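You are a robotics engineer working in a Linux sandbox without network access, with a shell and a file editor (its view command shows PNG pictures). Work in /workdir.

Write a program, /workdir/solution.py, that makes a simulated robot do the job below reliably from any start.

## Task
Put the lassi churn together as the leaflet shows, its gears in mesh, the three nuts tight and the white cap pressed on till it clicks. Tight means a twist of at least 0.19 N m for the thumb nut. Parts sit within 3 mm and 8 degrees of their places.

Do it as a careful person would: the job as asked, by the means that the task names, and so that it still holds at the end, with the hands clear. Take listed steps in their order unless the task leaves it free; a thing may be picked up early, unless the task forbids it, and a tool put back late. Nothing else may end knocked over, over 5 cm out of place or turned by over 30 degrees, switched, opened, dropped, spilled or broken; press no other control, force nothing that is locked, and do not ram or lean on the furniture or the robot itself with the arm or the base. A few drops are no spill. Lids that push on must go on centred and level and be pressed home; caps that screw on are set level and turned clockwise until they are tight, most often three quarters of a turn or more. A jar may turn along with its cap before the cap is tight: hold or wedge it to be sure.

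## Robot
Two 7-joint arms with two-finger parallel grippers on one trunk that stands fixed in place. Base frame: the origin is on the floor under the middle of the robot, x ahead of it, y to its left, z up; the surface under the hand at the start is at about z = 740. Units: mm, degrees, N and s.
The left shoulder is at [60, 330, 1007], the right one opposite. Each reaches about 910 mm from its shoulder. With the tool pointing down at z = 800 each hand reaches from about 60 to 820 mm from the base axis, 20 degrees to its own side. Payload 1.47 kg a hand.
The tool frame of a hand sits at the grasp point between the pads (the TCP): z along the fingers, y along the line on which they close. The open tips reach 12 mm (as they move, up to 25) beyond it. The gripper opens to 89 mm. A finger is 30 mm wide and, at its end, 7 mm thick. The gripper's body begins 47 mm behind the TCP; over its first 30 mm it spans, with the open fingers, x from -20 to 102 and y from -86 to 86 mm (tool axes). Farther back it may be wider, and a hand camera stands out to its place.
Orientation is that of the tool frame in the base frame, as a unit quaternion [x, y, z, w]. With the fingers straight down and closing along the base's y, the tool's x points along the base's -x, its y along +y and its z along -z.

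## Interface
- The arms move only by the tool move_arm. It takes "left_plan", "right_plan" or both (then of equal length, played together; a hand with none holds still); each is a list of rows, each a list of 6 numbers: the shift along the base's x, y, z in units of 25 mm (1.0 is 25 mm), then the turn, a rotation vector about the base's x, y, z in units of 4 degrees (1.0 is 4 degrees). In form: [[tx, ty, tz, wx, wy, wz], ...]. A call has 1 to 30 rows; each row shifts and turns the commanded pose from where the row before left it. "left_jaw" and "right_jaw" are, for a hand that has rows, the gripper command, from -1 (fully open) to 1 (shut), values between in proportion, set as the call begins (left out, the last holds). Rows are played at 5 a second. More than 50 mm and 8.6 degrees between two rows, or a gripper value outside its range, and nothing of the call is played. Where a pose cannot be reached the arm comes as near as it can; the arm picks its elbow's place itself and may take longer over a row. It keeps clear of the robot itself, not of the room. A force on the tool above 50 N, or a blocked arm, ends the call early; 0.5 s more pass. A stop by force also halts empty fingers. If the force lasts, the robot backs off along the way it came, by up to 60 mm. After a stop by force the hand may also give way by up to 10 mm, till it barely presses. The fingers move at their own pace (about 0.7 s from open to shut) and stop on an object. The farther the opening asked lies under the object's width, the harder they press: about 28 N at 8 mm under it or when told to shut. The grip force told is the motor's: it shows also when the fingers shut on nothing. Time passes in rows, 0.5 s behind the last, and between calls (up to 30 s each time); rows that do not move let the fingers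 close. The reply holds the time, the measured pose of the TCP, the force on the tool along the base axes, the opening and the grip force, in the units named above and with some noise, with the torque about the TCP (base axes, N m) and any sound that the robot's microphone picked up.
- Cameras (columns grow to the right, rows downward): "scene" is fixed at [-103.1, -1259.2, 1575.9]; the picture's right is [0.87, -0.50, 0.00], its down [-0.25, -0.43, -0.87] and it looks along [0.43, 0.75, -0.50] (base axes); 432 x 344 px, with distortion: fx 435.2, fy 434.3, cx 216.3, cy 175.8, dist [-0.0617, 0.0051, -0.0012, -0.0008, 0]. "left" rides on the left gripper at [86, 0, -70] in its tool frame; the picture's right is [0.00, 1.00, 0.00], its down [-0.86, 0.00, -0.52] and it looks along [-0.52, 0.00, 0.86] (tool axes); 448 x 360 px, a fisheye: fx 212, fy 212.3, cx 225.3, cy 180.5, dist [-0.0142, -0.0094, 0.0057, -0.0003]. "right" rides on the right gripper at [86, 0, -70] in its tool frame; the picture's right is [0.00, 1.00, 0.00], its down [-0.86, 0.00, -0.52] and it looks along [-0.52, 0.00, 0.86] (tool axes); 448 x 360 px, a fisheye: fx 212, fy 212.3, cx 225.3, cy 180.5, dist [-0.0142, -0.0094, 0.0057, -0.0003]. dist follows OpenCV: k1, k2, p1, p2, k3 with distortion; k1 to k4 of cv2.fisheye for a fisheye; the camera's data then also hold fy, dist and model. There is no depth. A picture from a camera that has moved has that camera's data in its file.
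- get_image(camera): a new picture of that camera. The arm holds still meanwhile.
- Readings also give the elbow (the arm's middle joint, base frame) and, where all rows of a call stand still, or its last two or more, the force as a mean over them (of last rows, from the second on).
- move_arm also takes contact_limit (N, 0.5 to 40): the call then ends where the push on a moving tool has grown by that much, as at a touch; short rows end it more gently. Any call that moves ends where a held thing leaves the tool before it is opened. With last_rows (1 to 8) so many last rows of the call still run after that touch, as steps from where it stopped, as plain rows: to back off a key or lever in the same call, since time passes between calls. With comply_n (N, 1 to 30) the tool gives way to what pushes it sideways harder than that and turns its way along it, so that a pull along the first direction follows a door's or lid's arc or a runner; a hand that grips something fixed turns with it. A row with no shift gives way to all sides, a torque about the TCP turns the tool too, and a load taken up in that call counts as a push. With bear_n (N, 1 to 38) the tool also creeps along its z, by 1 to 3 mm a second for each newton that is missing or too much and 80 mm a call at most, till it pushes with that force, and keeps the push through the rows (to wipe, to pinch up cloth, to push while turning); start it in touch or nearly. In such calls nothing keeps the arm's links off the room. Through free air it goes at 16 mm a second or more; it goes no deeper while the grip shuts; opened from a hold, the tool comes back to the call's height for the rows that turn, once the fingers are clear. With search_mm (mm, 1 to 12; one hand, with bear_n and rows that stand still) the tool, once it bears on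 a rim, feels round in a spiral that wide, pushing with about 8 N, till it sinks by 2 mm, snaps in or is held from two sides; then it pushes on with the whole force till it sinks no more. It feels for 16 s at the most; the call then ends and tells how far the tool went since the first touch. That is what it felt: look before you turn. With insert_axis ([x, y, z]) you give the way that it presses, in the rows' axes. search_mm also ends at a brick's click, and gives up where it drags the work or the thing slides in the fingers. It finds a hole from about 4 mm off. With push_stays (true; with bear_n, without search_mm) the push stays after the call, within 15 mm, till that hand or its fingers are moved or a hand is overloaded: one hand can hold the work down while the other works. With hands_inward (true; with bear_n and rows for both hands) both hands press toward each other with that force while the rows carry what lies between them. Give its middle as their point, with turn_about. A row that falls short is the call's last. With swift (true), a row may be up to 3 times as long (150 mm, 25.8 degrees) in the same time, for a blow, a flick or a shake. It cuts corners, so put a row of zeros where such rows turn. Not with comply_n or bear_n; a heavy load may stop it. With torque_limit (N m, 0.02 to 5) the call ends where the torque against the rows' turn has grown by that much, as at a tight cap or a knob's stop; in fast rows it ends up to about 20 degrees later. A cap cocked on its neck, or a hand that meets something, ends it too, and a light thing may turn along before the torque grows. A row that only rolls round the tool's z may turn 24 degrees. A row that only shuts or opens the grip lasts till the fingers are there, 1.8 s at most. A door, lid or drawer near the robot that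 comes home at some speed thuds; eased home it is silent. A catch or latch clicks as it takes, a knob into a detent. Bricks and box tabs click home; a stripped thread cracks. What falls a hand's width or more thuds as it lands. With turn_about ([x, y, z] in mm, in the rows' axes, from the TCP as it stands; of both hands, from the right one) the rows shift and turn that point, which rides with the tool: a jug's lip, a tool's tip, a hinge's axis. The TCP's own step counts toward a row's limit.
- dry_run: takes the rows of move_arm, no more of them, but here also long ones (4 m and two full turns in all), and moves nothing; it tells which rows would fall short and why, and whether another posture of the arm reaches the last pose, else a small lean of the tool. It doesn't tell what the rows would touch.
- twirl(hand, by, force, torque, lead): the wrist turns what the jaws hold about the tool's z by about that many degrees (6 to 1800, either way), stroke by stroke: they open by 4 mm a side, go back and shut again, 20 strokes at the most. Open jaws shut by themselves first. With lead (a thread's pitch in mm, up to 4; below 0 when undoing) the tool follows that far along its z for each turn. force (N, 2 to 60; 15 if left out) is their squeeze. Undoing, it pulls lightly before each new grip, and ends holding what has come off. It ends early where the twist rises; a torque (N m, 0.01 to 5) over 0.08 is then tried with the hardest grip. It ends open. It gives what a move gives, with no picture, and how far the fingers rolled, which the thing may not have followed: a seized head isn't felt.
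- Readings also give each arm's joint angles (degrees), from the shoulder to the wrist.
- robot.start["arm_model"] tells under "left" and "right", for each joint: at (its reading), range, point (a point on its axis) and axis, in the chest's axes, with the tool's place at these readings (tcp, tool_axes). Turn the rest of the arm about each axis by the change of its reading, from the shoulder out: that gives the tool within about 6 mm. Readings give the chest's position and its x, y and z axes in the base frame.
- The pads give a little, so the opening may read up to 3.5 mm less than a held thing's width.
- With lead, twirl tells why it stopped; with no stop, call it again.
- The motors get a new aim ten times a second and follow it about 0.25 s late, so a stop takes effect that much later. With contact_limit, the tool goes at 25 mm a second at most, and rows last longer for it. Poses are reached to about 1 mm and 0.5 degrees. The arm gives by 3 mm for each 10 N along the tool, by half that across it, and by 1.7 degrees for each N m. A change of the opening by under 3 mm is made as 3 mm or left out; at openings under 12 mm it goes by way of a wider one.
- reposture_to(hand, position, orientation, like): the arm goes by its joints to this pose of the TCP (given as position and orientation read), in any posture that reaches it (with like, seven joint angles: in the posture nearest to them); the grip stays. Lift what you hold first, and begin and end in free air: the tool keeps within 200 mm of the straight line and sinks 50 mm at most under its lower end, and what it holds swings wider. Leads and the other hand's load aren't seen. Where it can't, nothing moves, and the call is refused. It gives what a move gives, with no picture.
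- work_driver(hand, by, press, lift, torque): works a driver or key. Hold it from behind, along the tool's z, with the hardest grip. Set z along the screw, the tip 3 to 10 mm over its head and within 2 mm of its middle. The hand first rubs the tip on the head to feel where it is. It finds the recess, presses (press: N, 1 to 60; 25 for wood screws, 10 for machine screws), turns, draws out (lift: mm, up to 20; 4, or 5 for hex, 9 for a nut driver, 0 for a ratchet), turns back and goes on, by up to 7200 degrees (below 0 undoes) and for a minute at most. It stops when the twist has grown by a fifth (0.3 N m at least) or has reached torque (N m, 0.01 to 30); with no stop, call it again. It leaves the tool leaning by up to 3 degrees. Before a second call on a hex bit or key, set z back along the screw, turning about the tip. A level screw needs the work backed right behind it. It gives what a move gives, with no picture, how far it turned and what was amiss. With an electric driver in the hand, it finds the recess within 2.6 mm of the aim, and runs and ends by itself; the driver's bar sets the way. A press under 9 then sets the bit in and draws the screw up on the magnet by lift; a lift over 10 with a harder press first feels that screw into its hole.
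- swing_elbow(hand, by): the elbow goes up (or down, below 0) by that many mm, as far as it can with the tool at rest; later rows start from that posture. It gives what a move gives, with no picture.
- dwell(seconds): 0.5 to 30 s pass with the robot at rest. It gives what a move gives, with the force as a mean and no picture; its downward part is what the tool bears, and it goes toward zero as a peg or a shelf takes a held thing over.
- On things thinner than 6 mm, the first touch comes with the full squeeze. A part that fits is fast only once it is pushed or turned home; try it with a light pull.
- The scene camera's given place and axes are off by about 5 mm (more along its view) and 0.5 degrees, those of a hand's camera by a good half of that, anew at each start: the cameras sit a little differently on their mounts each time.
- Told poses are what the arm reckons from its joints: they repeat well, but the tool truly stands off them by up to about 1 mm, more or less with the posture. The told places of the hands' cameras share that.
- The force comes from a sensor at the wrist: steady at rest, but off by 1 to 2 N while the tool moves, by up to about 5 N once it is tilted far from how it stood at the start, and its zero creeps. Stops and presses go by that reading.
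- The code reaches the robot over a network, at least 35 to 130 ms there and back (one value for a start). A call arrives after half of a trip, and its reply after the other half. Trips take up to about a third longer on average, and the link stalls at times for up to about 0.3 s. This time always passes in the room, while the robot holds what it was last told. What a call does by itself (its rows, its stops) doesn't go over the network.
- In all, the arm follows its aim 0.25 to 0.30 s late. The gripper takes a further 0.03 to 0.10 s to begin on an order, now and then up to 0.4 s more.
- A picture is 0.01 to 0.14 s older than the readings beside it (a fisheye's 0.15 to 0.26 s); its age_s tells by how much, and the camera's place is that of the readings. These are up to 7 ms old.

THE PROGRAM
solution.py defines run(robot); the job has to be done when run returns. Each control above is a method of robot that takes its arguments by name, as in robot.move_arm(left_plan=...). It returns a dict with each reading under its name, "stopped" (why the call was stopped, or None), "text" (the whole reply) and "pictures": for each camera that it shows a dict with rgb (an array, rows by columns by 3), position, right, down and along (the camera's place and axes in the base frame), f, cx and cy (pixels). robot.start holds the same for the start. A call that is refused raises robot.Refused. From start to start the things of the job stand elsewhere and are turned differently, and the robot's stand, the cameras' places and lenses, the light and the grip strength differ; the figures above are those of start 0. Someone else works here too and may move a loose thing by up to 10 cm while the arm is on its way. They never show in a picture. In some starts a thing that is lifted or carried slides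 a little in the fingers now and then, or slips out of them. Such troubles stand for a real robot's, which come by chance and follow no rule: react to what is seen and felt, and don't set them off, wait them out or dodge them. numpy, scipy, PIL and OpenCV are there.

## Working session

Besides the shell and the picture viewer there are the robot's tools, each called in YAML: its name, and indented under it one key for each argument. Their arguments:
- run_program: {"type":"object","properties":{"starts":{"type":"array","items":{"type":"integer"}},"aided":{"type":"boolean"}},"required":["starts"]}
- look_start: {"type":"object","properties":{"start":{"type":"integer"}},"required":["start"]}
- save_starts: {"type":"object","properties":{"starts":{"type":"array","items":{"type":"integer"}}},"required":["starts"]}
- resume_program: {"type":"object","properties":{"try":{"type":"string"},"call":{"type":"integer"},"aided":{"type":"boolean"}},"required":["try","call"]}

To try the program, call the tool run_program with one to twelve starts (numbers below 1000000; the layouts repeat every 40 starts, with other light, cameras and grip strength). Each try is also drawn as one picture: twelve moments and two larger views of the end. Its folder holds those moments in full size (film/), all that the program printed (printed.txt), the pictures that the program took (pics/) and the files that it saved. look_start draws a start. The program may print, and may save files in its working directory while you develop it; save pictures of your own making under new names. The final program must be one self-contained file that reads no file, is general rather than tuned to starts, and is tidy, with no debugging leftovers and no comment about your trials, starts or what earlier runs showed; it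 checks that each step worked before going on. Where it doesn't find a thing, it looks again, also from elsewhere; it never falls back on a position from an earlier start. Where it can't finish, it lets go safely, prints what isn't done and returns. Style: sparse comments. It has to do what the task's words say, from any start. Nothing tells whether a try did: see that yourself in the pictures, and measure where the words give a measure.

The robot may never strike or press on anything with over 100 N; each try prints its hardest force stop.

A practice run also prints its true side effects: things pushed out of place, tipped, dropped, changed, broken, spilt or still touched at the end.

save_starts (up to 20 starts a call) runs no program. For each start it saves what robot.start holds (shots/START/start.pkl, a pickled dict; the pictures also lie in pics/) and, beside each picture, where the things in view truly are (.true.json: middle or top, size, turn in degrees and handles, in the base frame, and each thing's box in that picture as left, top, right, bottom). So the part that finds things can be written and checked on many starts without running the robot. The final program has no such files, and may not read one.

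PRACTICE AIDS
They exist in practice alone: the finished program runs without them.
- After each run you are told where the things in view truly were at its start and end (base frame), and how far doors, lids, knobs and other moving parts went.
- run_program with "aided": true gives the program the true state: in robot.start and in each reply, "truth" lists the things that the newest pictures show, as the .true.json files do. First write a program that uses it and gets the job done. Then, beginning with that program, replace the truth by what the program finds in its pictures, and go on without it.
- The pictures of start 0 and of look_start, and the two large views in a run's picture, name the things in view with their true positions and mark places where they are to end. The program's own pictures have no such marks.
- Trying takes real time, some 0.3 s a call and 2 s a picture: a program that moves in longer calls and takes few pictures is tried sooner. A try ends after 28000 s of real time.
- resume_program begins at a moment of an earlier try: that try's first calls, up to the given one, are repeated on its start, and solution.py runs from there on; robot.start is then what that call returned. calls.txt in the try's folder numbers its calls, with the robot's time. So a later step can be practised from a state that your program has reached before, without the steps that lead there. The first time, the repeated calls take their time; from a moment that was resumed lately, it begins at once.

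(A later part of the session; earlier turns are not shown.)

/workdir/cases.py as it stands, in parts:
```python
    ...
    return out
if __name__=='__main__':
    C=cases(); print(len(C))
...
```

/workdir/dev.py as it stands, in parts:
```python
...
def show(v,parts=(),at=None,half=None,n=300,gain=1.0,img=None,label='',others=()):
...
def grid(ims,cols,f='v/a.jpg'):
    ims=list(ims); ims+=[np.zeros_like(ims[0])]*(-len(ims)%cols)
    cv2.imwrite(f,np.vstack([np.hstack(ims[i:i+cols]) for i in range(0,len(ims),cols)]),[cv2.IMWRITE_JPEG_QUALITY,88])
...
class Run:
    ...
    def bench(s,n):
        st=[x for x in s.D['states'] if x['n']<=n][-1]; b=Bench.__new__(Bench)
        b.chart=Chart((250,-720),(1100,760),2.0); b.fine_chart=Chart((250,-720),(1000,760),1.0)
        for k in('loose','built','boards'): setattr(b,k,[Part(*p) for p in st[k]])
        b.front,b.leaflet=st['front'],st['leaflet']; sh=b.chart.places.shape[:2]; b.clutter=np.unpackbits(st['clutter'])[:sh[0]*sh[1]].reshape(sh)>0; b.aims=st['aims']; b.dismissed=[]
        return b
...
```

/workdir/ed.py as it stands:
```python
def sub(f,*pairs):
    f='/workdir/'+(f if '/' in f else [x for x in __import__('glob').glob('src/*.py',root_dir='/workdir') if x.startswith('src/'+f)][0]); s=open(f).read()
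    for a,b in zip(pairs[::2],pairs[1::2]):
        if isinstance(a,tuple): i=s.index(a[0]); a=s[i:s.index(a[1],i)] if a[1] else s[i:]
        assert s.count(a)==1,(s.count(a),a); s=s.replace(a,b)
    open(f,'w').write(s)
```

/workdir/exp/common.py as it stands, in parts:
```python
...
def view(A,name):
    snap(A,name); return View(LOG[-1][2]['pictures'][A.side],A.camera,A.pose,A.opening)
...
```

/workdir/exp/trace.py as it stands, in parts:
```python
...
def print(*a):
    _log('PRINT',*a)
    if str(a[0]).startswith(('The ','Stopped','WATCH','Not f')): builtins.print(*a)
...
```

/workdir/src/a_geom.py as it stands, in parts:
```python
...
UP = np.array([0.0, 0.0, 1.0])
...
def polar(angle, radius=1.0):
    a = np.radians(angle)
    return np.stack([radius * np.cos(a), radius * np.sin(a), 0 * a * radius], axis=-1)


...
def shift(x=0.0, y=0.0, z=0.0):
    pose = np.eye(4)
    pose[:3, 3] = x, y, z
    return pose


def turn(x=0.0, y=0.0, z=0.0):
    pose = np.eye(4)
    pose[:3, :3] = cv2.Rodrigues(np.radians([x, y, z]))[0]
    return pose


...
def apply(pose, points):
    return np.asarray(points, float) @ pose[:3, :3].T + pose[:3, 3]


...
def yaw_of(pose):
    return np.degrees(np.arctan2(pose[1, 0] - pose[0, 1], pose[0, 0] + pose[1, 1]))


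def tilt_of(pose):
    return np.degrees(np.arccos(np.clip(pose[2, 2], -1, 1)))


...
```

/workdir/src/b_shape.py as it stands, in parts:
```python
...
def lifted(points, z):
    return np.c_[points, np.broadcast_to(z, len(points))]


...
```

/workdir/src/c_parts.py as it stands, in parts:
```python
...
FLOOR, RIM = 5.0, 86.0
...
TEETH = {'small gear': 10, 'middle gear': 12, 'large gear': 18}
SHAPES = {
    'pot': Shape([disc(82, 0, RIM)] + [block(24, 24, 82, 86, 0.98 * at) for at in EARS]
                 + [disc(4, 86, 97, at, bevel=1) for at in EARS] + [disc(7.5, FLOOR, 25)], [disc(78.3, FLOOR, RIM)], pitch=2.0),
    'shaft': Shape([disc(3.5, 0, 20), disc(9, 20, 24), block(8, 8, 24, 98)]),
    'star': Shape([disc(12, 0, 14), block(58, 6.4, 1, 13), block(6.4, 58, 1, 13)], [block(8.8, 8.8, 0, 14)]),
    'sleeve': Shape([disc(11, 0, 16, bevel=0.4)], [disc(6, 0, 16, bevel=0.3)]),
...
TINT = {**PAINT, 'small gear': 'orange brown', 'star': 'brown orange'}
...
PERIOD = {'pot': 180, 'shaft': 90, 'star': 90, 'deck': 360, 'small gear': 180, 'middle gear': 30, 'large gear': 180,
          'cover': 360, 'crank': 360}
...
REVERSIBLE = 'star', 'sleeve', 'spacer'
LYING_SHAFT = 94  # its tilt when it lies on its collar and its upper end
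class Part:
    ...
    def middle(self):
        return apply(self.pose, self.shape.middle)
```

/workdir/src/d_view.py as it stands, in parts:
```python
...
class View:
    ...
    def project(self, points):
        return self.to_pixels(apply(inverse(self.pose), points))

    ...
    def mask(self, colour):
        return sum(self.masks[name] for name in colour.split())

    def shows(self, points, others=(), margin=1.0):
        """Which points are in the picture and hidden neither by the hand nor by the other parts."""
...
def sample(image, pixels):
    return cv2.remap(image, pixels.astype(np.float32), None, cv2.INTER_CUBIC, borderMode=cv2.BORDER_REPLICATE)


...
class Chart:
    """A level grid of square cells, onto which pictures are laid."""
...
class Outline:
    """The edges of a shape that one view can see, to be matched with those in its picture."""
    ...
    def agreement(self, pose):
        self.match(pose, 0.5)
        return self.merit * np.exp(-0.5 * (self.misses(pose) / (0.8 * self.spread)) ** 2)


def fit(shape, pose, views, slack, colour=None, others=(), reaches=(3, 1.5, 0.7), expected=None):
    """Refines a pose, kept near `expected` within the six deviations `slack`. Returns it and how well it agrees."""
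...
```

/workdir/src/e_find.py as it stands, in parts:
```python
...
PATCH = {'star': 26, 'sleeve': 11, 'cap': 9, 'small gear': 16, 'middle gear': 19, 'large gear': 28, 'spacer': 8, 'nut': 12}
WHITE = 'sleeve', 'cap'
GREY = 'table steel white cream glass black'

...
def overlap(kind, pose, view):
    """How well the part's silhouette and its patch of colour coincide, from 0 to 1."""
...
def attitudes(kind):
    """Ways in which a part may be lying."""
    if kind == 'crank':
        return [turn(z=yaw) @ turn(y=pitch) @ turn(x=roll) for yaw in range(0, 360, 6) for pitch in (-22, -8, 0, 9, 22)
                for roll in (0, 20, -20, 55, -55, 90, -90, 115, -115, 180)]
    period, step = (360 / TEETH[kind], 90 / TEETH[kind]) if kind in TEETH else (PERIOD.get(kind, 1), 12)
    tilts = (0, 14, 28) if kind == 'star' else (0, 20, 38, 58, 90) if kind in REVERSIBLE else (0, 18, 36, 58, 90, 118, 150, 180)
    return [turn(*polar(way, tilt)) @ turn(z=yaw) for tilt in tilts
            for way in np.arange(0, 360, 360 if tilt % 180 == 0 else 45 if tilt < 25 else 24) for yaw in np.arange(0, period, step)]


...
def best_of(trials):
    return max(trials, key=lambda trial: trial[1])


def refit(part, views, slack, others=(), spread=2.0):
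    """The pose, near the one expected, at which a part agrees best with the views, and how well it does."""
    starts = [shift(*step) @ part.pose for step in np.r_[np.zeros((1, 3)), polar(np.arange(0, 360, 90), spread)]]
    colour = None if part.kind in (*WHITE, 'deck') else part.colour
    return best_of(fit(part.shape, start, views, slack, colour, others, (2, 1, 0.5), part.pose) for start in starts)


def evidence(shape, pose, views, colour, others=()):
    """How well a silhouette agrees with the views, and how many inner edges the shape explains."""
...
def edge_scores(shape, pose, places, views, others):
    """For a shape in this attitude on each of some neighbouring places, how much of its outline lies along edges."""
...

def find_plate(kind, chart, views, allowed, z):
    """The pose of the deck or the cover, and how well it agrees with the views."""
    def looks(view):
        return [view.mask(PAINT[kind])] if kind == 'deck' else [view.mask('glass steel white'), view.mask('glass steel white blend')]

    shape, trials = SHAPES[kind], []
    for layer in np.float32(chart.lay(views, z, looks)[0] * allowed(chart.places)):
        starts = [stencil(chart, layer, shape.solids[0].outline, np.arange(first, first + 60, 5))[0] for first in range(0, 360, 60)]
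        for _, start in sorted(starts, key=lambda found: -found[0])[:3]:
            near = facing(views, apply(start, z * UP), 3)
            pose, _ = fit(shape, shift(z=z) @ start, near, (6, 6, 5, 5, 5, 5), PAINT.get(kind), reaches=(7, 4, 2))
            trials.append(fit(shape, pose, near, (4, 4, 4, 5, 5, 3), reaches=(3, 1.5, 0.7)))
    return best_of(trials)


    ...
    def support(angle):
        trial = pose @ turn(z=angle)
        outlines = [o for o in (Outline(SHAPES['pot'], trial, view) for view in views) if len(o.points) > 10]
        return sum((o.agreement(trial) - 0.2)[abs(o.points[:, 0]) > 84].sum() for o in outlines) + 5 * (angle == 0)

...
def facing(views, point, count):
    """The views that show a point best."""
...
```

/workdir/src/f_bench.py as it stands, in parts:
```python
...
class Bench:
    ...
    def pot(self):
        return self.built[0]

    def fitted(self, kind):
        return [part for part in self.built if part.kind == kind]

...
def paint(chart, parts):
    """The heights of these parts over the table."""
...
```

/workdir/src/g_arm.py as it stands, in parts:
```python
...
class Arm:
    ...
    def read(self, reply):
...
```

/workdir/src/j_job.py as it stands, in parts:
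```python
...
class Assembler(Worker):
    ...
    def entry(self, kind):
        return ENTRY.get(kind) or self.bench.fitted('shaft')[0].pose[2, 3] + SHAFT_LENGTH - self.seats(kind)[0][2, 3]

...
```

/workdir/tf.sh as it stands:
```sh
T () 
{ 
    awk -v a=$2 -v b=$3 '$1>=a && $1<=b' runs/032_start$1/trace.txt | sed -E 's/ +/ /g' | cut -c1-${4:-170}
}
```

View /workdir/v/a.jpg

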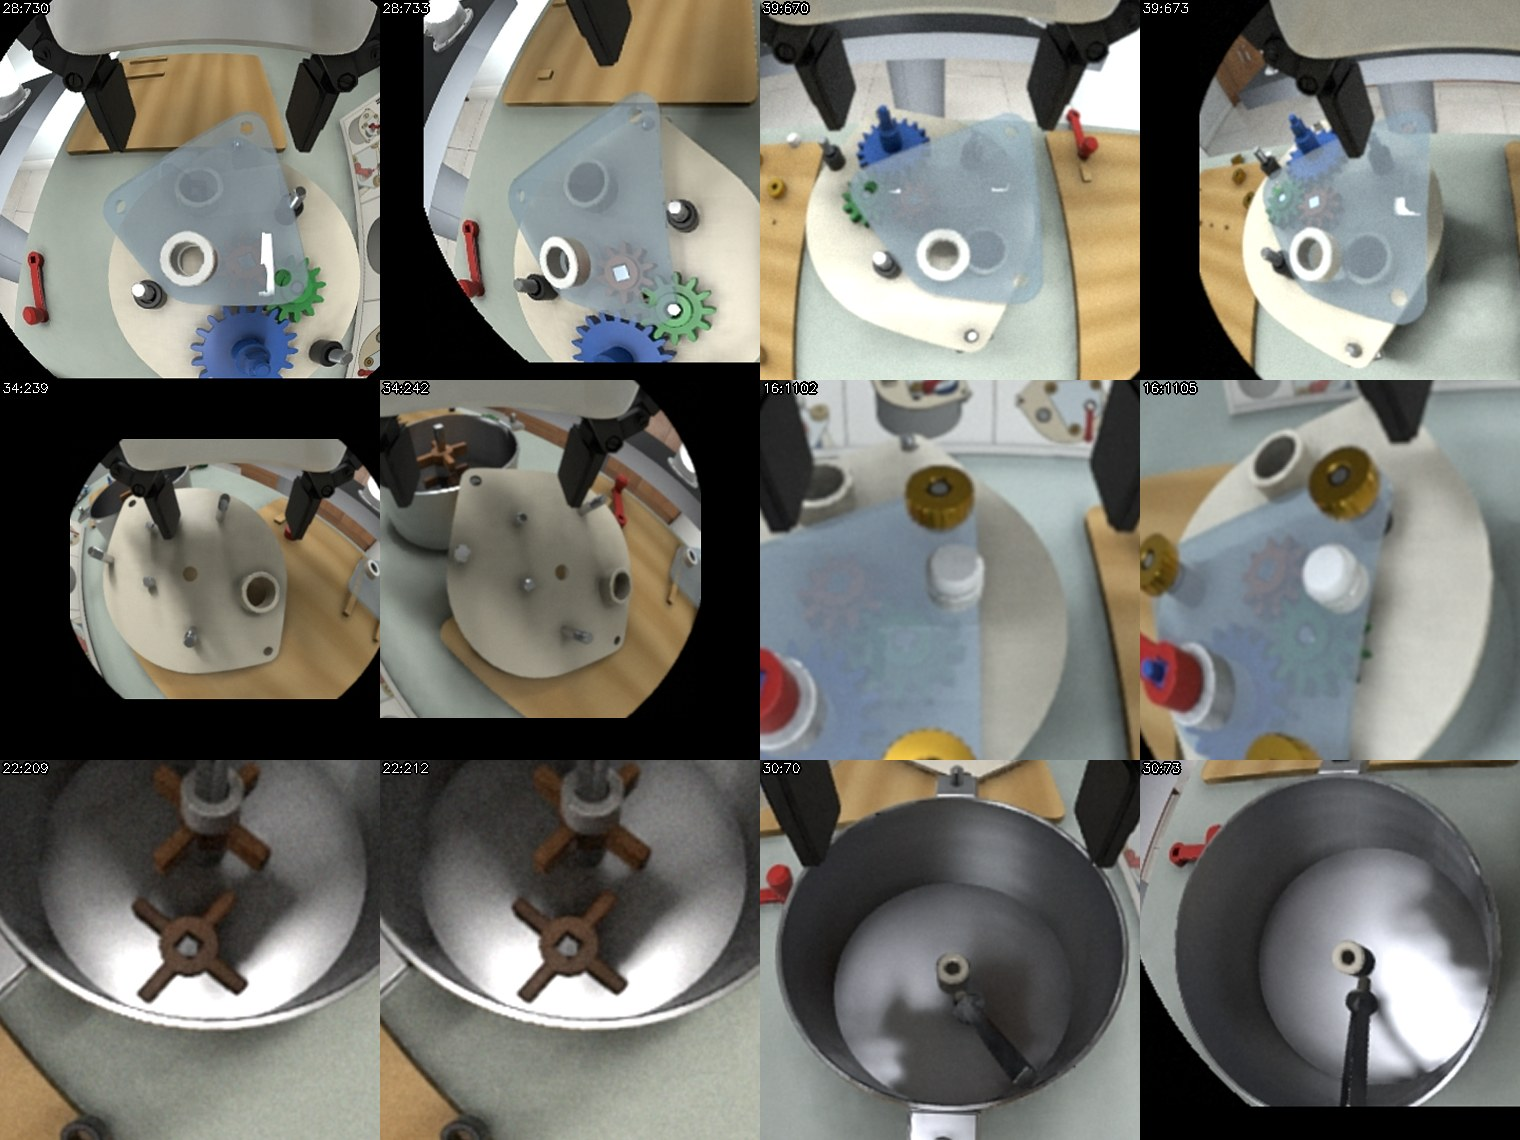

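```bash
cd /workdir; cat > t_tumble.py <<'E'
from dev import *
def resting(kind):
    if kind == 'shaft':
        return [turn(z=yaw) @ turn(y=tilt) for yaw in range(0, 360, 6) for tilt in (40, 46, 52, 75, 94, 130, 137)]
    period = PERIOD.get(kind, 1)
    tilts = {'cap': (0, 90, 180), 'sleeve': (0, 90), 'star': (0, 18), 'cover': (0, 12, 24), 'deck': (0, 12, 24, 36)}[kind]
    step = {'deck': 45, 'cover': 6}.get(kind, 8)
    return [turn(*polar(way, tilt)) @ turn(z=yaw) for tilt in tilts for way in np.arange(0, 360, 360 if tilt % 180 == 0 else 15 if tilt == 90 else 720/tilt)
            for yaw in np.arange(0, period, step)]
def tumbled(b, kind, views, point, reach):
    shape=SHAPES[kind]
    chart=b.fine_chart; heights=cv2.erode(paint(chart, b.boards+b.built), np.ones((3,3)))
    places=Chart(point-reach, point+reach, 3.0).places.reshape(-1,2); places=places[np.linalg.norm(places-point[:2],axis=1)<reach]
    cloud=shape.cloud[::max(1,len(shape.cloud)//200)]
    found=[]; others=b.built
    tiles = np.floor((places-point[:2]) / max(50,shape.radius*1.5)) @ [1, 1j]
    for pose in resting(kind):
        pose=shift(*-apply(pose,shape.middle))@pose
        feet=apply(pose,cloud)
        for tile in (places[tiles == number] for number in np.unique(tiles)):
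            at=lifted(tile,(chart.at(heights,tile[:,None]+feet[:,:2])-feet[:,2]).max(axis=1))
            scores=edge_scores(shape,pose,at,views,others[:1]*(kind in('shaft','star','sleeve')))
            found.append((scores.max(),shift(*at[np.argmax(scores)])@pose))
    found.sort(key=lambda e:-e[0]); trials=[]
    for s,pose in found[:40]:
        p,_=fit(shape,pose,views,(5,5,4,8,8,8),None,others,(5,2.5,1.2) if shape.radius>40 else (2.5,1.2))
        p,sc=fit(shape,p,views,(3,3,3,5,5,5),None,others,(1.5,0.7))
        trials.append((p,sc,evidence(shape,p,views,None,others),s))
    return trials
CASES=(('28','cover',(730,733)),('39','cover',(670,673)),('34','deck',(239,242)),('16','cap',(1102,1105)),('22','star',(209,212)),('30','shaft',(70,73)))
if __name__=='__main__':
  ims=[]
  for s,kind,ns in CASES:
    R=Run('32:'+s); b=R.bench(ns[0]); V=R[ns]; part=[p for p in b.loose if p.kind==kind and not p.sure][-1]
    t=time.time(); T=tumbled(b,kind,V,part.middle,70); print(s,kind,part.middle,len(resting(kind)),f'{time.time()-t:.0f}s')
    for k in sorted(range(len(T)),key=lambda k:-T[k][1])[:5]:
        p,sc,ev,s0=T[k]; print('  ',k,apply(p,SHAPES[kind].middle),f'y{yaw_of(p):.0f} t{tilt_of(p):.0f} s{sc:.2f} e{ev:.2f} c{s0:.2f}')
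    p=max(T,key=lambda t:t[1])[0]
    ims+=[show(v,[Part(kind,p)],half=max(SHAPES[kind].radius*1.3,50),n=330,gain=1.2) for v in V]
  grid(ims,4)
E
timeout 570 python t_tumble.py
```

```text
Traceback (most recent call last):
  File "/workdir/t_tumble.py", line 34, in <module>
    R=Run('32:'+s); b=R.bench(ns[0]); V=R[ns]; part=[p for p in b.loose if p.kind==kind and not p.sure][-1]
                                                    ~~~~~~~~~~~~~~~~~~~~~~~~~~~~~~~~~~~~~~~~~~~~~~~~~~~^^^^
IndexError: list index out of range
```

```bash
cd /workdir; python - <<'E'
import re
s=open('t_tumble.py').read()
s=s.replace("part=[p for p in b.loose if p.kind==kind and not p.sure][-1]","part=Part(kind,shift(*AT[s])@shift(15,-12,0)@shift(*-SHAPES[kind].middle)) if s in AT else Part(kind,shift(*b.pot.middle))")
s=s.replace("CASES=","AT={'28':(583,-2,854),'39':(560,83,863),'34':(652,180,804),'16':(569,-26,858),'22':(559,58,750)}\nCASES=")
open('t_tumble.py','w').write(s)
E
timeout 570 python t_tumble.py
```

```text
28 cover [598. -14. 854.] 1140 144s
   17 [583.85  -3.94 855.01] y-93 t13 s0.50 e5.12 c0.24
   37 [583.86  -3.94 855.  ] y-93 t13 s0.50 e5.12 c0.22
   8 [583.85  -3.94 855.01] y-93 t13 s0.50 e5.12 c0.26
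   16 [583.85  -3.94 855.  ] y-93 t13 s0.50 e5.12 c0.24
   3 [583.85  -3.94 855.  ] y-93 t13 s0.50 e5.12 c0.29
39 cover [575.  71. 863.] 1140 149s
   14 [558.67  83.87 862.38] y-11 t12 s0.44 e2.65 c0.25
   30 [558.66  83.87 862.37] y-11 t12 s0.44 e2.64 c0.23
   3 [558.66  83.87 862.36] y-11 t12 s0.44 e2.64 c0.27
   0 [558.67  83.86 862.38] y-11 t12 s0.44 e2.64 c0.29
   6 [558.66  83.87 862.36] y-11 t12 s0.44 e2.64 c0.27
34 deck [667. 168. 804.] 296 69s
   1 [653.77 181.17 807.08] y-88 t23 s0.54 e0.84 c0.24
   0 [653.78 181.17 807.07] y-88 t23 s0.54 e0.84 c0.32
   22 [653.78 181.18 807.07] y-88 t23 s0.54 e0.84 c0.15
   11 [653.86 181.3  806.97] y92 t24 s0.35 e0.50 c0.16
   6 [653.86 181.3  806.97] y92 t24 s0.35 e0.49 c0.19
16 cap [584. -38. 858.] 26 4s
   0 [566.93 -27.63 857.9 ] y1 t4 s0.49 e0.53 c0.48
   24 [652.61 -53.86 748.67] y-8 t90 s0.45 e0.43 c0.26
   1 [567.02 -27.42 853.87] y-48 t176 s0.43 e0.52 c0.41
   14 [622.04  24.74 849.2 ] y4 t82 s0.39 e0.40 c0.28
   30 [566.7  -28.43 858.91] y3 t89 s0.38 e0.42 c0.26
22 star [574.  46. 750.] 120 23s
   4 [556.95  58.4  748.59] y5 t9 s0.68 e0.72 c0.43
   16 [556.95  58.39 748.63] y5 t9 s0.68 e0.72 c0.37
   0 [556.95  58.39 748.65] y5 t9 s0.68 e0.71 c0.52
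   38 [556.82  58.51 748.36] y6 t9 s0.68 e0.71 c0.31
   14 [556.96  58.39 748.67] y5 t9 s0.67 e0.71 c0.37
30 shaft [553.19  10.34 837.5 ] 420 44s
   0 [569.86 -30.87 785.16] y-54 t40 s0.47 e0.58 c0.40
   1 [569.85 -30.86 785.12] y-54 t40 s0.47 e0.58 c0.37
   25 [583.14 -37.6  753.97] y144 t97 s0.36 e0.39 c0.32
   11 [581.28 -37.46 750.48] y122 t89 s0.35 e0.37 c0.33
   6 [516.57  39.33 780.6 ] y106 t142 s0.34 e0.37 c0.34
```

```bash
cd /workdir; cp -r src bak_032; python - <<'E'
from ed import sub
sub('e_', '''    period, step = (360 / TEETH[kind], 90 / TEETH[kind]) if kind in TEETH else (PERIOD.get(kind, 1), 12)
    tilts = (0, 14, 28) if kind == 'star' else (0, 20, 38, 58, 90) if kind in REVERSIBLE else (0, 18, 36, 58, 90, 118, 150, 180)
''','''    if kind == 'shaft':
        return [turn(z=yaw) @ turn(y=tilt) for yaw in range(0, 360, 6) for tilt in (40, 48, 75, LYING_SHAFT, 135)]
    period, step = (360 / TEETH[kind], 90 / TEETH[kind]) if kind in TEETH else (PERIOD.get(kind, 1), 45 if kind == 'deck' else 12)
    tilts = ((0, 14, 28) if kind in ('star', *PLATES) else (0, 20, 38, 58, 90) if kind in REVERSIBLE
             else (0, 18, 36, 58, 90, 118, 150, 180))
''',
"WHITE = 'sleeve', 'cap'\n","WHITE, PLATES = ('sleeve', 'cap'), ('deck', 'cover')\n",
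'''def find_plate(''','''def find_fallen(kind, views, places, support, others):
    """Finds by its edges a part that has come to rest over one of these places, on things whose heights `support` gives."""
    shape, found, trials = SHAPES[kind], [], []
    tiles = np.floor(places / max(50, 1.5 * shape.radius)) @ [1, 1j]
    for pose in attitudes(kind):
        pose = shift(*-apply(pose, shape.middle)) @ pose
        feet = apply(pose, shape.cloud[::1 + len(shape.cloud) // 200])
        for tile in (places[tiles == number] for number in np.unique(tiles)):
            tile = lifted(tile, (support(tile[:, None] + feet[:, :2]) - feet[:, 2]).max(axis=1))
            scores = edge_scores(shape, pose, tile, views, others[:kind not in PLATES])
            found.append((scores.max(), shift(*tile[np.argmax(scores)]) @ pose))
    for _, pose in sorted(found, key=lambda entry: -entry[0])[:40]:
        pose, _ = fit(shape, pose, views, (5, 5, 4, 8, 8, 8), None, others, (5, 2.5, 1.2)[shape.radius < 40:])
        pose, score = fit(shape, pose, views, (3, 3, 3, 5, 5, 5), None, others, (1.5, 0.7))
        bulk = apply(pose, shape.bulk[:60])
        tinted = [(view.shows(bulk, others) * sample(view.mask(TINT.get(kind, GREY)), view.project(bulk[None]))).mean() for view in views]
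        trials.append((pose, score * np.clip(np.mean(tinted) / 0.4, 0, 1), score, np.mean(tinted)))
    return best_of(trials)


def find_plate(''')
E
cat > t_tumble.py <<'E'
from dev import *
def fallen(b,kind,views):
    girth=SHAPES[kind].girth; reach=75+girth*(kind in PLATES)
    places=Chart(b.pot.middle-reach,b.pot.middle+reach,6.0 if kind in PLATES else 3.0).places.reshape(-1,2)
    heights=cv2.erode(paint(b.fine_chart,b.boards+b.built),np.ones((3,3)))
    return find_fallen(kind,views,places[np.linalg.norm(places-b.pot.middle[:2],axis=1)<reach],lambda p:b.fine_chart.at(heights,p),b.built)
POS=(('32:28','cover',(730,733)),('32:39','cover',(670,673)),('32:34','deck',(239,242)),('32:16','cap',(1102,1105)),('32:22','star',(209,212)),('32:30','shaft',(70,73)))
def one(s,kind,ns,tag):
    R=Run(s); b=R.bench(ns[0]); V=R[list(ns)]
    t=time.time(); p,sc,s0,ti=fallen(b,kind,V)
    print(tag,s,kind,ns,apply(p,SHAPES[kind].middle),f'y{yaw_of(p):.0f} t{tilt_of(p):.0f} S{sc:.2f} raw{s0:.2f} tint{ti:.2f} {time.time()-t:.0f}s', [round(overlap(kind,p,v),2) for v in V if kind in PATCH],flush=True)
if __name__=='__main__':
  if sys.argv[1]=='pos':
    for c in POS: one(*c,'POS')
E
(OMP_NUM_THREADS=1 timeout 560 python t_tumble.py pos > v/pos.txt 2>&1 &) ; grep -h "=> HELD" runs/031_start176/trace.txt | head -0; grep -hE "refit => (cover|deck) \[[0-9]+, " runs/031*/trace.txt runs/029*/trace.txt | grep -oE "=> (cover|deck).* s0\.[0-9]+" | sed -E 's/=> ([a-z]+).* s(0\.[0-9]+)/\1 \2/' | sort | awk '{a[$1]=a[$1]" "$2}END{for(k in a)print k,a[k]}' | cut -c1-700; . ./tf.sh; grep -nE "sleeve" runs/032_start39/trace.txt | head -12 | cut -c1-170; sed -E 's/ +/ /g' runs/031_start176/trace.txt | grep -E "refit => (pot|deck) |locate" | cut -c1-90 | head -50; sleep 400; cat v/pos.txt
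```

```text
deck  0.08 0.49 0.50 0.51 0.51 0.52 0.52 0.52 0.53 0.53 0.53 0.53 0.53 0.53 0.54 0.54 0.54 0.54 0.54 0.55 0.55 0.55 0.55 0.55 0.55 0.56 0.56 0.56 0.56 0.56 0.56 0.56 0.56 0.56 0.56 0.56 0.56 0.56 0.56 0.56 0.57 0.57 0.57 0.57 0.57 0.57 0.57 0.57 0.57 0.57 0.57 0.57 0.57 0.57 0.57 0.57 0.57 0.57 0.58 0.58 0.58 0.58 0.58 0.58 0.58 0.58 0.58 0.58 0.58 0.58 0.58 0.58 0.58 0.58 0.58 0.58 0.59 0.59 0.59 0.59 0.59 0.59 0.59 0.59 0.59 0.59 0.59 0.59 0.59 0.59 0.59 0.59 0.59 0.59 0.59 0.59 0.60 0.60 0.60 0.60 0.60 0.60 0.60 0.60 0.60 0.60 0.60 0.60 0.60 0.60 0.60 0.60 0.60 0.60 0.60 0.60 0.60 0.60 0.60 0.60 0.60 0.60 0.60 0.60 0.60 0.60 0.60 0.60 0.60 0.60 0.60 0.60 0.60 0.61 0.61 0.61 0.61 0.61 0.61
cover  0.09 0.43 0.44 0.46 0.48 0.48 0.49 0.50 0.50 0.53 0.53 0.53 0.54 0.54 0.54 0.56 0.56 0.57 0.58 0.59
3:  40    51  begin => [('pot', [558.0, 54.0]), ('deck', [652.0, 358.0]), ('cover', [459.0, 425.0]), ('shaft', [710.0, -121.0]), ('star', [784.0, -224.0]), ('star', [710.
36: 114   192  see_through ======== sleeve real 370
37: 123   203    recognise => sleeve [120, 123] [ 431.8 -115.9  751. ] y-15.7 t83.1 s0.52 ERR[-20.8 -35.4  -6.1] y0.0 T0
39: 123   203    recognise => sleeve [120, 123] [458.6 -85.1 750. ] y0.1 t0.0 s1.08 ERR[-0.4 -0.1  0. ] y-0.0 T0
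41: 129   216    recognise => sleeve [126, 129] [458.9 -84.7 750. ] y-1.5 t0.0 s0.98 ERR[-0.1  0.3  0. ] y0.0 T0
43: 129   216   locate => sleeve real 423
44: 129   216   take right sleeve [458.9 -84.7 777.5] h14 t0 skew -0 hold [-0.  -0.  27.5] h15 t0 w22 o38
45: 134   225    refit => sleeve [134] d[-0.4 -0.   0.   0.   0.   0.1] s0.51 ov0.64 ERR[-0.5  0.3  0. ] y0.0 T0
48: 139   230   refit => HELD sleeve [139] d[ 0.4  0.3  0.   0.  -0.   0. ] s0.50 ERR[-0.9  0.2  0. ] y-0.0 T0
49: 141   234   LET GO ON PURPOSE sleeve 35
51: 144   239   PRINT sleeve: the sleeve slipped out of the fingers
52: 153   250    scan => sleeve [149, 153] [537.4  27.9 744.2] y-0.2 t1.4 s0.70 ERR[ 0.4  0.7 -0.8] y0.0 T0
 49 94 locate => shaft real 230
 69 118 refit => pot [65, 69] d[-0.6 -0.3 -1.6 -0.1 -0. 0.2] s0.42
 86 143 locate => star real 294
 104 169 refit => pot [101, 104] d[ 0.3 0.3 -2. 0. 0. 0.2] s0.44
 128 209 locate => sleeve real 391
 147 234 refit => pot [144, 147] d[ 0.8 0. -1.5 0.2 -0.2 0.1] s0.47
 165 260 locate => star real 459
 183 284 refit => pot [180, 183] d[-0.5 0. -1.6 0.2 0.1 0.1] s0.45
 202 313 refit => deck [199, 202] d[0.8 0.2 0.2 0.2 0.1 0.1] s0.66
 202 313 locate => deck real 520
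 207 321 refit => deck [207] d[-0. 1.3 -0.1 0.1 -0.1 0.1] s0.67
 220 337 refit => pot [217, 220] d[ 3. 1.1 -1.6 -0. -0.2 -0.4] s0.47
 229 352 refit => deck [229] d[ 0.5 0.4 -0.1 0. -0.1 0. ] s0.58
 240 372 locate => small gear real 596
 259 401 refit => deck [256, 259] d[-1.7 -2.1 -1.1 0.1 0.1 0.4] s0.62
 276 423 locate => middle gear real 667
 294 447 refit => deck [290, 294] d[ 0.1 0.1 -1. 0. 0. -0.1] s0.60
 311 470 locate => large gear real 724
 329 498 refit => deck [326, 329] d[-0.3 0.1 -1.1 0.1 0. -0. ] s0.60
 345 520 locate => spacer real 776
 363 543 refit => deck [360, 363] d[ 0.3 -0.1 -0.9 0. 0. -0.1] s0.60
 379 568 locate => spacer real 826
 397 593 refit => deck [394, 397] d[-0.4 0.2 -1.2 -0. -0. -0.3] s0.63
 413 616 locate => spacer real 882
 431 641 refit => deck [428, 431] d[ 0.1 -0.1 -1. 0. 0. 0. ] s0.58
 447 668 locate => cover real 940
 465 692 refit => deck [462, 465] d[-1. -0.7 -0.4 -0. 0. -0.1] s0.60
 489 735 locate => nut real 1140
 506 758 refit => deck [503, 506] d[-0.5 1.6 -1.2 0. -0. 0.8] s0.56
 567 888 locate => nut real 1619
 591 924 locate => nut real 1662
 608 947 refit => deck [605, 608] d[ 0.9 -1. -0.8 -0. -0.1 -0.8] s0.61
 669 1068 locate => nut real 2117
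 688 1094 refit => deck [684, 688] d[ 0.6 0.5 -0.8 0. 0.1 -0.3] s0.57
 751 1223 locate => crank real 2637
 769 1255 refit => deck [766, 769] d[ 1.8 0.7 -0.2 0. -0.1 -0.2] s0.63
 797 1303 locate => cap real 2837
 817 1337 refit => deck [813, 817] d[-1.5 0.2 -0.9 -0. 0. 0.4] s0.56
Traceback (most recent call last):
  File "/workdir/t_tumble.py", line 14, in <module>
    for c in POS: one(*c,'POS')
                  ~~~^^^^^^^^^^
  File "/workdir/t_tumble.py", line 10, in one
    t=time.time(); p,sc,s0,ti=fallen(b,kind,V)
                              ~~~~~~^^^^^^^^^^
  File "/workdir/t_tumble.py", line 6, in fallen
    return find_fallen(kind,views,places[np.linalg.norm(places-b.pot.middle[:2],axis=1)<reach],lambda p:b.fine_chart.at(heights,p),b.built)
  File "/workdir/src/e_find.py", line 262, in find_fallen
    pose, _ = fit(shape, pose, views, (5, 5, 4, 8, 8, 8), None, others, (5, 2.5, 1.2)[shape.radius < 40:])
                                                                        ~~~~~~~~~~~~~^^^^^^^^^^^^^^^^^^^^
TypeError: slice indices must be integers or None or have an __index__ method
```

```bash
cd /workdir; python - <<'E'
from ed import sub
sub('e_',"(5, 2.5, 1.2)[shape.radius < 40:])","(5, 2.5, 1.2) if shape.radius > 40 else (2.5, 1.2))")
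s=open('t_tumble.py').read()
s+='''  else:
    for c in (('32:39','sleeve',(149,153)),): one(*c,'POS')
    for k,ns in (('shaft',(65,69)),('star',(101,104)),('sleeve',(144,147)),('star',(180,183)),('cap',(813,817)),('deck',(217,220)),('cover',(462,465))): one('31:176',k,ns,'NEG')
'''
open('t_tumble.py','w').write(s)
E
export OMP_NUM_THREADS=1 OPENBLAS_NUM_THREADS=1; (timeout 570 python t_tumble.py pos > v/pos.txt 2>&1 &) ; timeout 570 python t_tumble.py neg > v/neg.txt 2>&1; cat v/pos.txt v/neg.txt
```

```text
POS 32:28 cover (730, 733) [583.21  -4.1  856.22] y-94 t13 S0.36 raw0.36 tint0.97 103s []
POS 32:39 cover (670, 673) [558.66  83.86 862.36] y-11 t12 S0.44 raw0.44 tint0.94 99s []
POS 32:34 deck (239, 242) [653.77 181.13 806.94] y-88 t23 S0.47 raw0.54 tint0.35 68s []
POS 32:39 sleeve (149, 153) [537.36  27.88 751.95] y0 t3 S0.58 raw0.58 tint0.48 5s [np.float32(0.01), np.float32(0.3)]
NEG 31:176 shaft (65, 69) [646.3   -1.31 860.41] y172 t47 S0.47 raw0.47 tint0.41 29s []
NEG 31:176 star (101, 104) [563.64  62.96 767.64] y1 t27 S0.00 raw0.21 tint0.01 25s [np.float32(0.0), np.float32(0.0)]
NEG 31:176 sleeve (144, 147) [530.21 -30.73 759.12] y-1 t64 S0.41 raw0.41 tint0.44 5s [np.float32(0.37), np.float32(0.19)]
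NEG 31:176 star (180, 183) [506.79  37.93 851.93] y7 t29 S0.22 raw0.34 tint0.25 26s [np.float32(0.37), np.float32(0.0)]
NEG 31:176 cap (813, 817) [591.74 -57.94 839.39] y17 t119 S0.43 raw0.43 tint0.41 6s [np.float32(0.31), np.float32(0.17)]
NEG 31:176 deck (217, 220) [753.05  -2.78 811.16] y137 t29 S0.34 raw0.36 tint0.38 61s []
NEG 31:176 cover (462, 465) [725.98  -2.54 781.66] y-1 t38 S0.42 raw0.48 tint0.34 119s []
```

```bash
cd /workdir; python - <<'E'
from ed import sub
sub('e_',('''    for _, pose in sorted(found, key=lambda entry: -entry[0])[:40]:''','''def find_plate('''),
'''    for _, pose in sorted(found, key=lambda entry: -entry[0])[:40]:
        for reaches in (5, 2.5) if shape.radius > 40 else (2.5,), (2.5, 1.2, 0.7):
            pose, _ = fit(shape, pose, views, (5, 5, 4, 8, 8, 8), None, others, reaches)
        trials.append((pose, likelihood(kind, pose, views, others)))
    return best_of(trials)


def likelihood(kind, pose, views, others):
    """How well a pose agrees with the views, marked down where little of the part shows or its colour is wrong."""
    shape, marks = SHAPES[kind], []
    bulk = apply(pose, shape.bulk[:60])
    for view in views:
        outline, shown = Outline(shape, pose, view, None, others), view.shows(bulk, others)
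        if len(outline.points) > 10:
            tinted = (shown * sample(view.mask(TINT.get(kind, GREY)), view.project(bulk[None]))).sum() / (shown.sum() + 1)
            marks.append(outline.agreement(pose).mean() * min(shown.mean() / 0.7, 1) * min(0.3 + 2 * tinted, 1))
    return sum(sorted(marks)[-2:]) / 2


''')
E
grep -n "def find_plate" -B3 src/e_find.py | head; cat > t_tumble.py <<'E'
from dev import *
def fallen(b,kind,views):
    girth=SHAPES[kind].girth; reach=75+girth*(kind in PLATES)
    places=Chart(b.pot.middle-reach,b.pot.middle+reach,6.0 if kind in PLATES else 3.0).places.reshape(-1,2)
    heights=cv2.erode(paint(b.fine_chart,b.boards+b.built),np.ones((3,3)))
    return find_fallen(kind,views,places[np.linalg.norm(places-b.pot.middle[:2],axis=1)<reach],lambda p:b.fine_chart.at(heights,p),b.built)
POS=(('32:16','cap',(1102,1105)),('32:22','star',(209,212)),('32:30','shaft',(70,73)),('32:28','cover',(730,733)),('32:39','cover',(670,673)),('32:34','deck',(239,242)))
NEG=(('32:28','cap',(730,733)),('32:39','cap',(670,673)),('32:22','sleeve',(209,212)),('32:30','sleeve',(70,73)),('32:30','star',(70,73)),('32:34','star',(239,242)),('32:34','sleeve',(239,242)),('32:34','cover',(239,242)),('32:22','deck',(209,212)))
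def one(s,kind,ns,tag):
    R=Run(s); b=R.bench(ns[0]); later=[n for n in R.meta if n>ns[1]]
    S=[n for n in later if R.meta[n][0][2][2,3]>905 and abs(R.meta[n][0][2][2,2]+1)<1e-3][:12]
    V=facing(R[S],apply(b.pot.pose,RIM*UP),3)
    t=time.time(); p,sc=fallen(b,kind,V)
    q,s2=refit(Part(kind,p),R[list(ns)],(3,3,3,6,6,6),b.built)
    print(tag,s,kind,[v.n for v in V],apply(p,SHAPES[kind].middle),f'y{yaw_of(p):.0f} t{tilt_of(p):.0f} S{sc:.2f} {time.time()-t:.0f}s close',apply(q,SHAPES[kind].middle),f'{s2:.2f} L{likelihood(kind,q,R[list(ns)],b.built):.2f}',flush=True)
for c in POS if sys.argv[1]=='pos' else NEG: one(*c,sys.argv[1])
E
export OMP_NUM_THREADS=1 OPENBLAS_NUM_THREADS=1; timeout 560 python t_tumble.py pos > v/pos.txt 2>&1 & timeout 560 python t_tumble.py neg > v/neg.txt 2>&1; wait; cat v/pos.txt v/neg.txt
```

```text
277-    return sum(sorted(marks)[-2:]) / 2
278-
279-
280:def find_plate(kind, chart, views, allowed, z):
pos 32:16 cap [1162, 1128, 1158] [562.7  -54.6  840.25] y10 t118 S0.39 9s close [562.55 -57.38 844.66] 0.12 L0.13
pos 32:22 star [281, 238, 277] [558.36  58.63 751.96] y5 t2 S0.69 41s close [557.16  58.84 747.15] 0.51 L0.66
pos 32:30 shaft [159, 155, 100] [569.22 -31.69 783.33] y-36 t40 S0.69 41s close [570.01 -30.38 784.93] 0.57 L0.57
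pos 32:28 cover [776, 761, 780] [745.73  27.62 764.9 ] y-105 t35 S0.21 165s close [741.01  26.88 767.6 ] 0.21 L0.20
pos 32:39 cover [727, 693, 723] [559.3   82.47 862.82] y-11 t12 S0.38 140s close [558.64  83.87 862.35] 0.44 L0.44
pos 32:34 deck [296, 262, 292] [651.93 179.93 805.78] y-88 t23 S0.51 100s close [653.77 181.16 807.07] 0.54 L0.52
neg 32:28 cap [776, 761, 780] [641.38 -99.4  847.5 ] y-2 t92 S0.27 9s close [646.08 -99.41 846.29] 0.28 L0.14
neg 32:39 cap [727, 693, 723] [518.28   4.68 854.07] y-7 t79 S0.36 9s close [519.31   2.33 851.63] 0.30 L0.30
neg 32:22 sleeve [281, 238, 277] [548.61  42.5  757.02] y1 t86 S0.51 8s close [548.44  42.03 756.31] 0.52 L0.41
neg 32:30 sleeve [159, 155, 100] [552.78   9.75 754.58] y-4 t3 S0.58 8s close [552.88  10.91 755.04] 0.44 L0.43
neg 32:30 star [159, 155, 100] [532.29 -40.97 832.61] y38 t27 S0.11 45s close [531.94 -39.89 831.87] 0.05 L0.03
neg 32:34 star [296, 262, 292] [669.72 -15.44 763.3 ] y14 t35 S0.15 47s close [670.27 -15.47 764.77] 0.10 L0.00
neg 32:34 sleeve [296, 262, 292] [613.41  -4.9  782.85] y1 t46 S0.29 8s close [614.47  -4.7  781.85] 0.33 L0.02
neg 32:34 cover [296, 262, 292] [785.9   63.83 770.93] y-78 t34 S0.34 180s close [788.54  62.84 769.61] 0.21 L0.23
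neg 32:22 deck [281, 238, 277] [534.97  90.15 829.1 ] y89 t11 S0.22 79s close [536.51  90.16 826.22] 0.26 L0.18
```

```bash
cd /workdir; cat > t_tmp.py <<'E'
from dev import *
ims=[]
for s,kind,ns,vs,mid,yaw in (('32:16','cap',(1102,1105),[1162,1128,1158],(567,-27.6,865),0),('32:28','cover',(730,733),[776,761,780],None,0)):
    R=Run(s); b=R.bench(ns[0]); V=R[vs]; sh=SHAPES[kind]
    if kind=='cap': p=shift(*mid)@shift(*-sh.middle)
    else:
        p=max((fit(sh,shift(583.85,-3.94,855)@turn(*polar(w,13))@turn(z=-93)@shift(*-sh.middle),R[list(ns)],(5,5,4,8,8,8)) for w in range(0,360,45)),key=lambda t:t[1])[0]
    for W in (R[list(ns)],V):
        q,sc=fit(sh,p,W,(3,3,3,5,5,5),None,b.built,(2.5,1.2,.7)); print(kind,apply(q,sh.middle),tilt_of(q),sc,likelihood(kind,q,W,b.built))
    ims+=[show(v,[Part(kind,q)],half=max(sh.radius*1.3,40),n=330,gain=1.2) for v in V]
    print([p.pose[:3,3] for p in b.fitted('cover')])
grid(ims,3)
E
python t_tmp.py
```

```text
cap [566.92 -27.65 858.05] 3.1784734190573576 0.48672700601866487 0.49167674641763476
cap [566.82 -26.22 863.35] 1.8831197171701237 0.33335745998481375 0.34096875195196363
[array([523.47,  24.99, 846.  ])]
cover [583.85  -3.94 855.  ] 12.978340866936508 0.503659094351789 0.5058061768017431
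cover [582.59  -2.19 853.22] 13.865523140881974 0.43087003631617493 0.22335160331559006
[]
```

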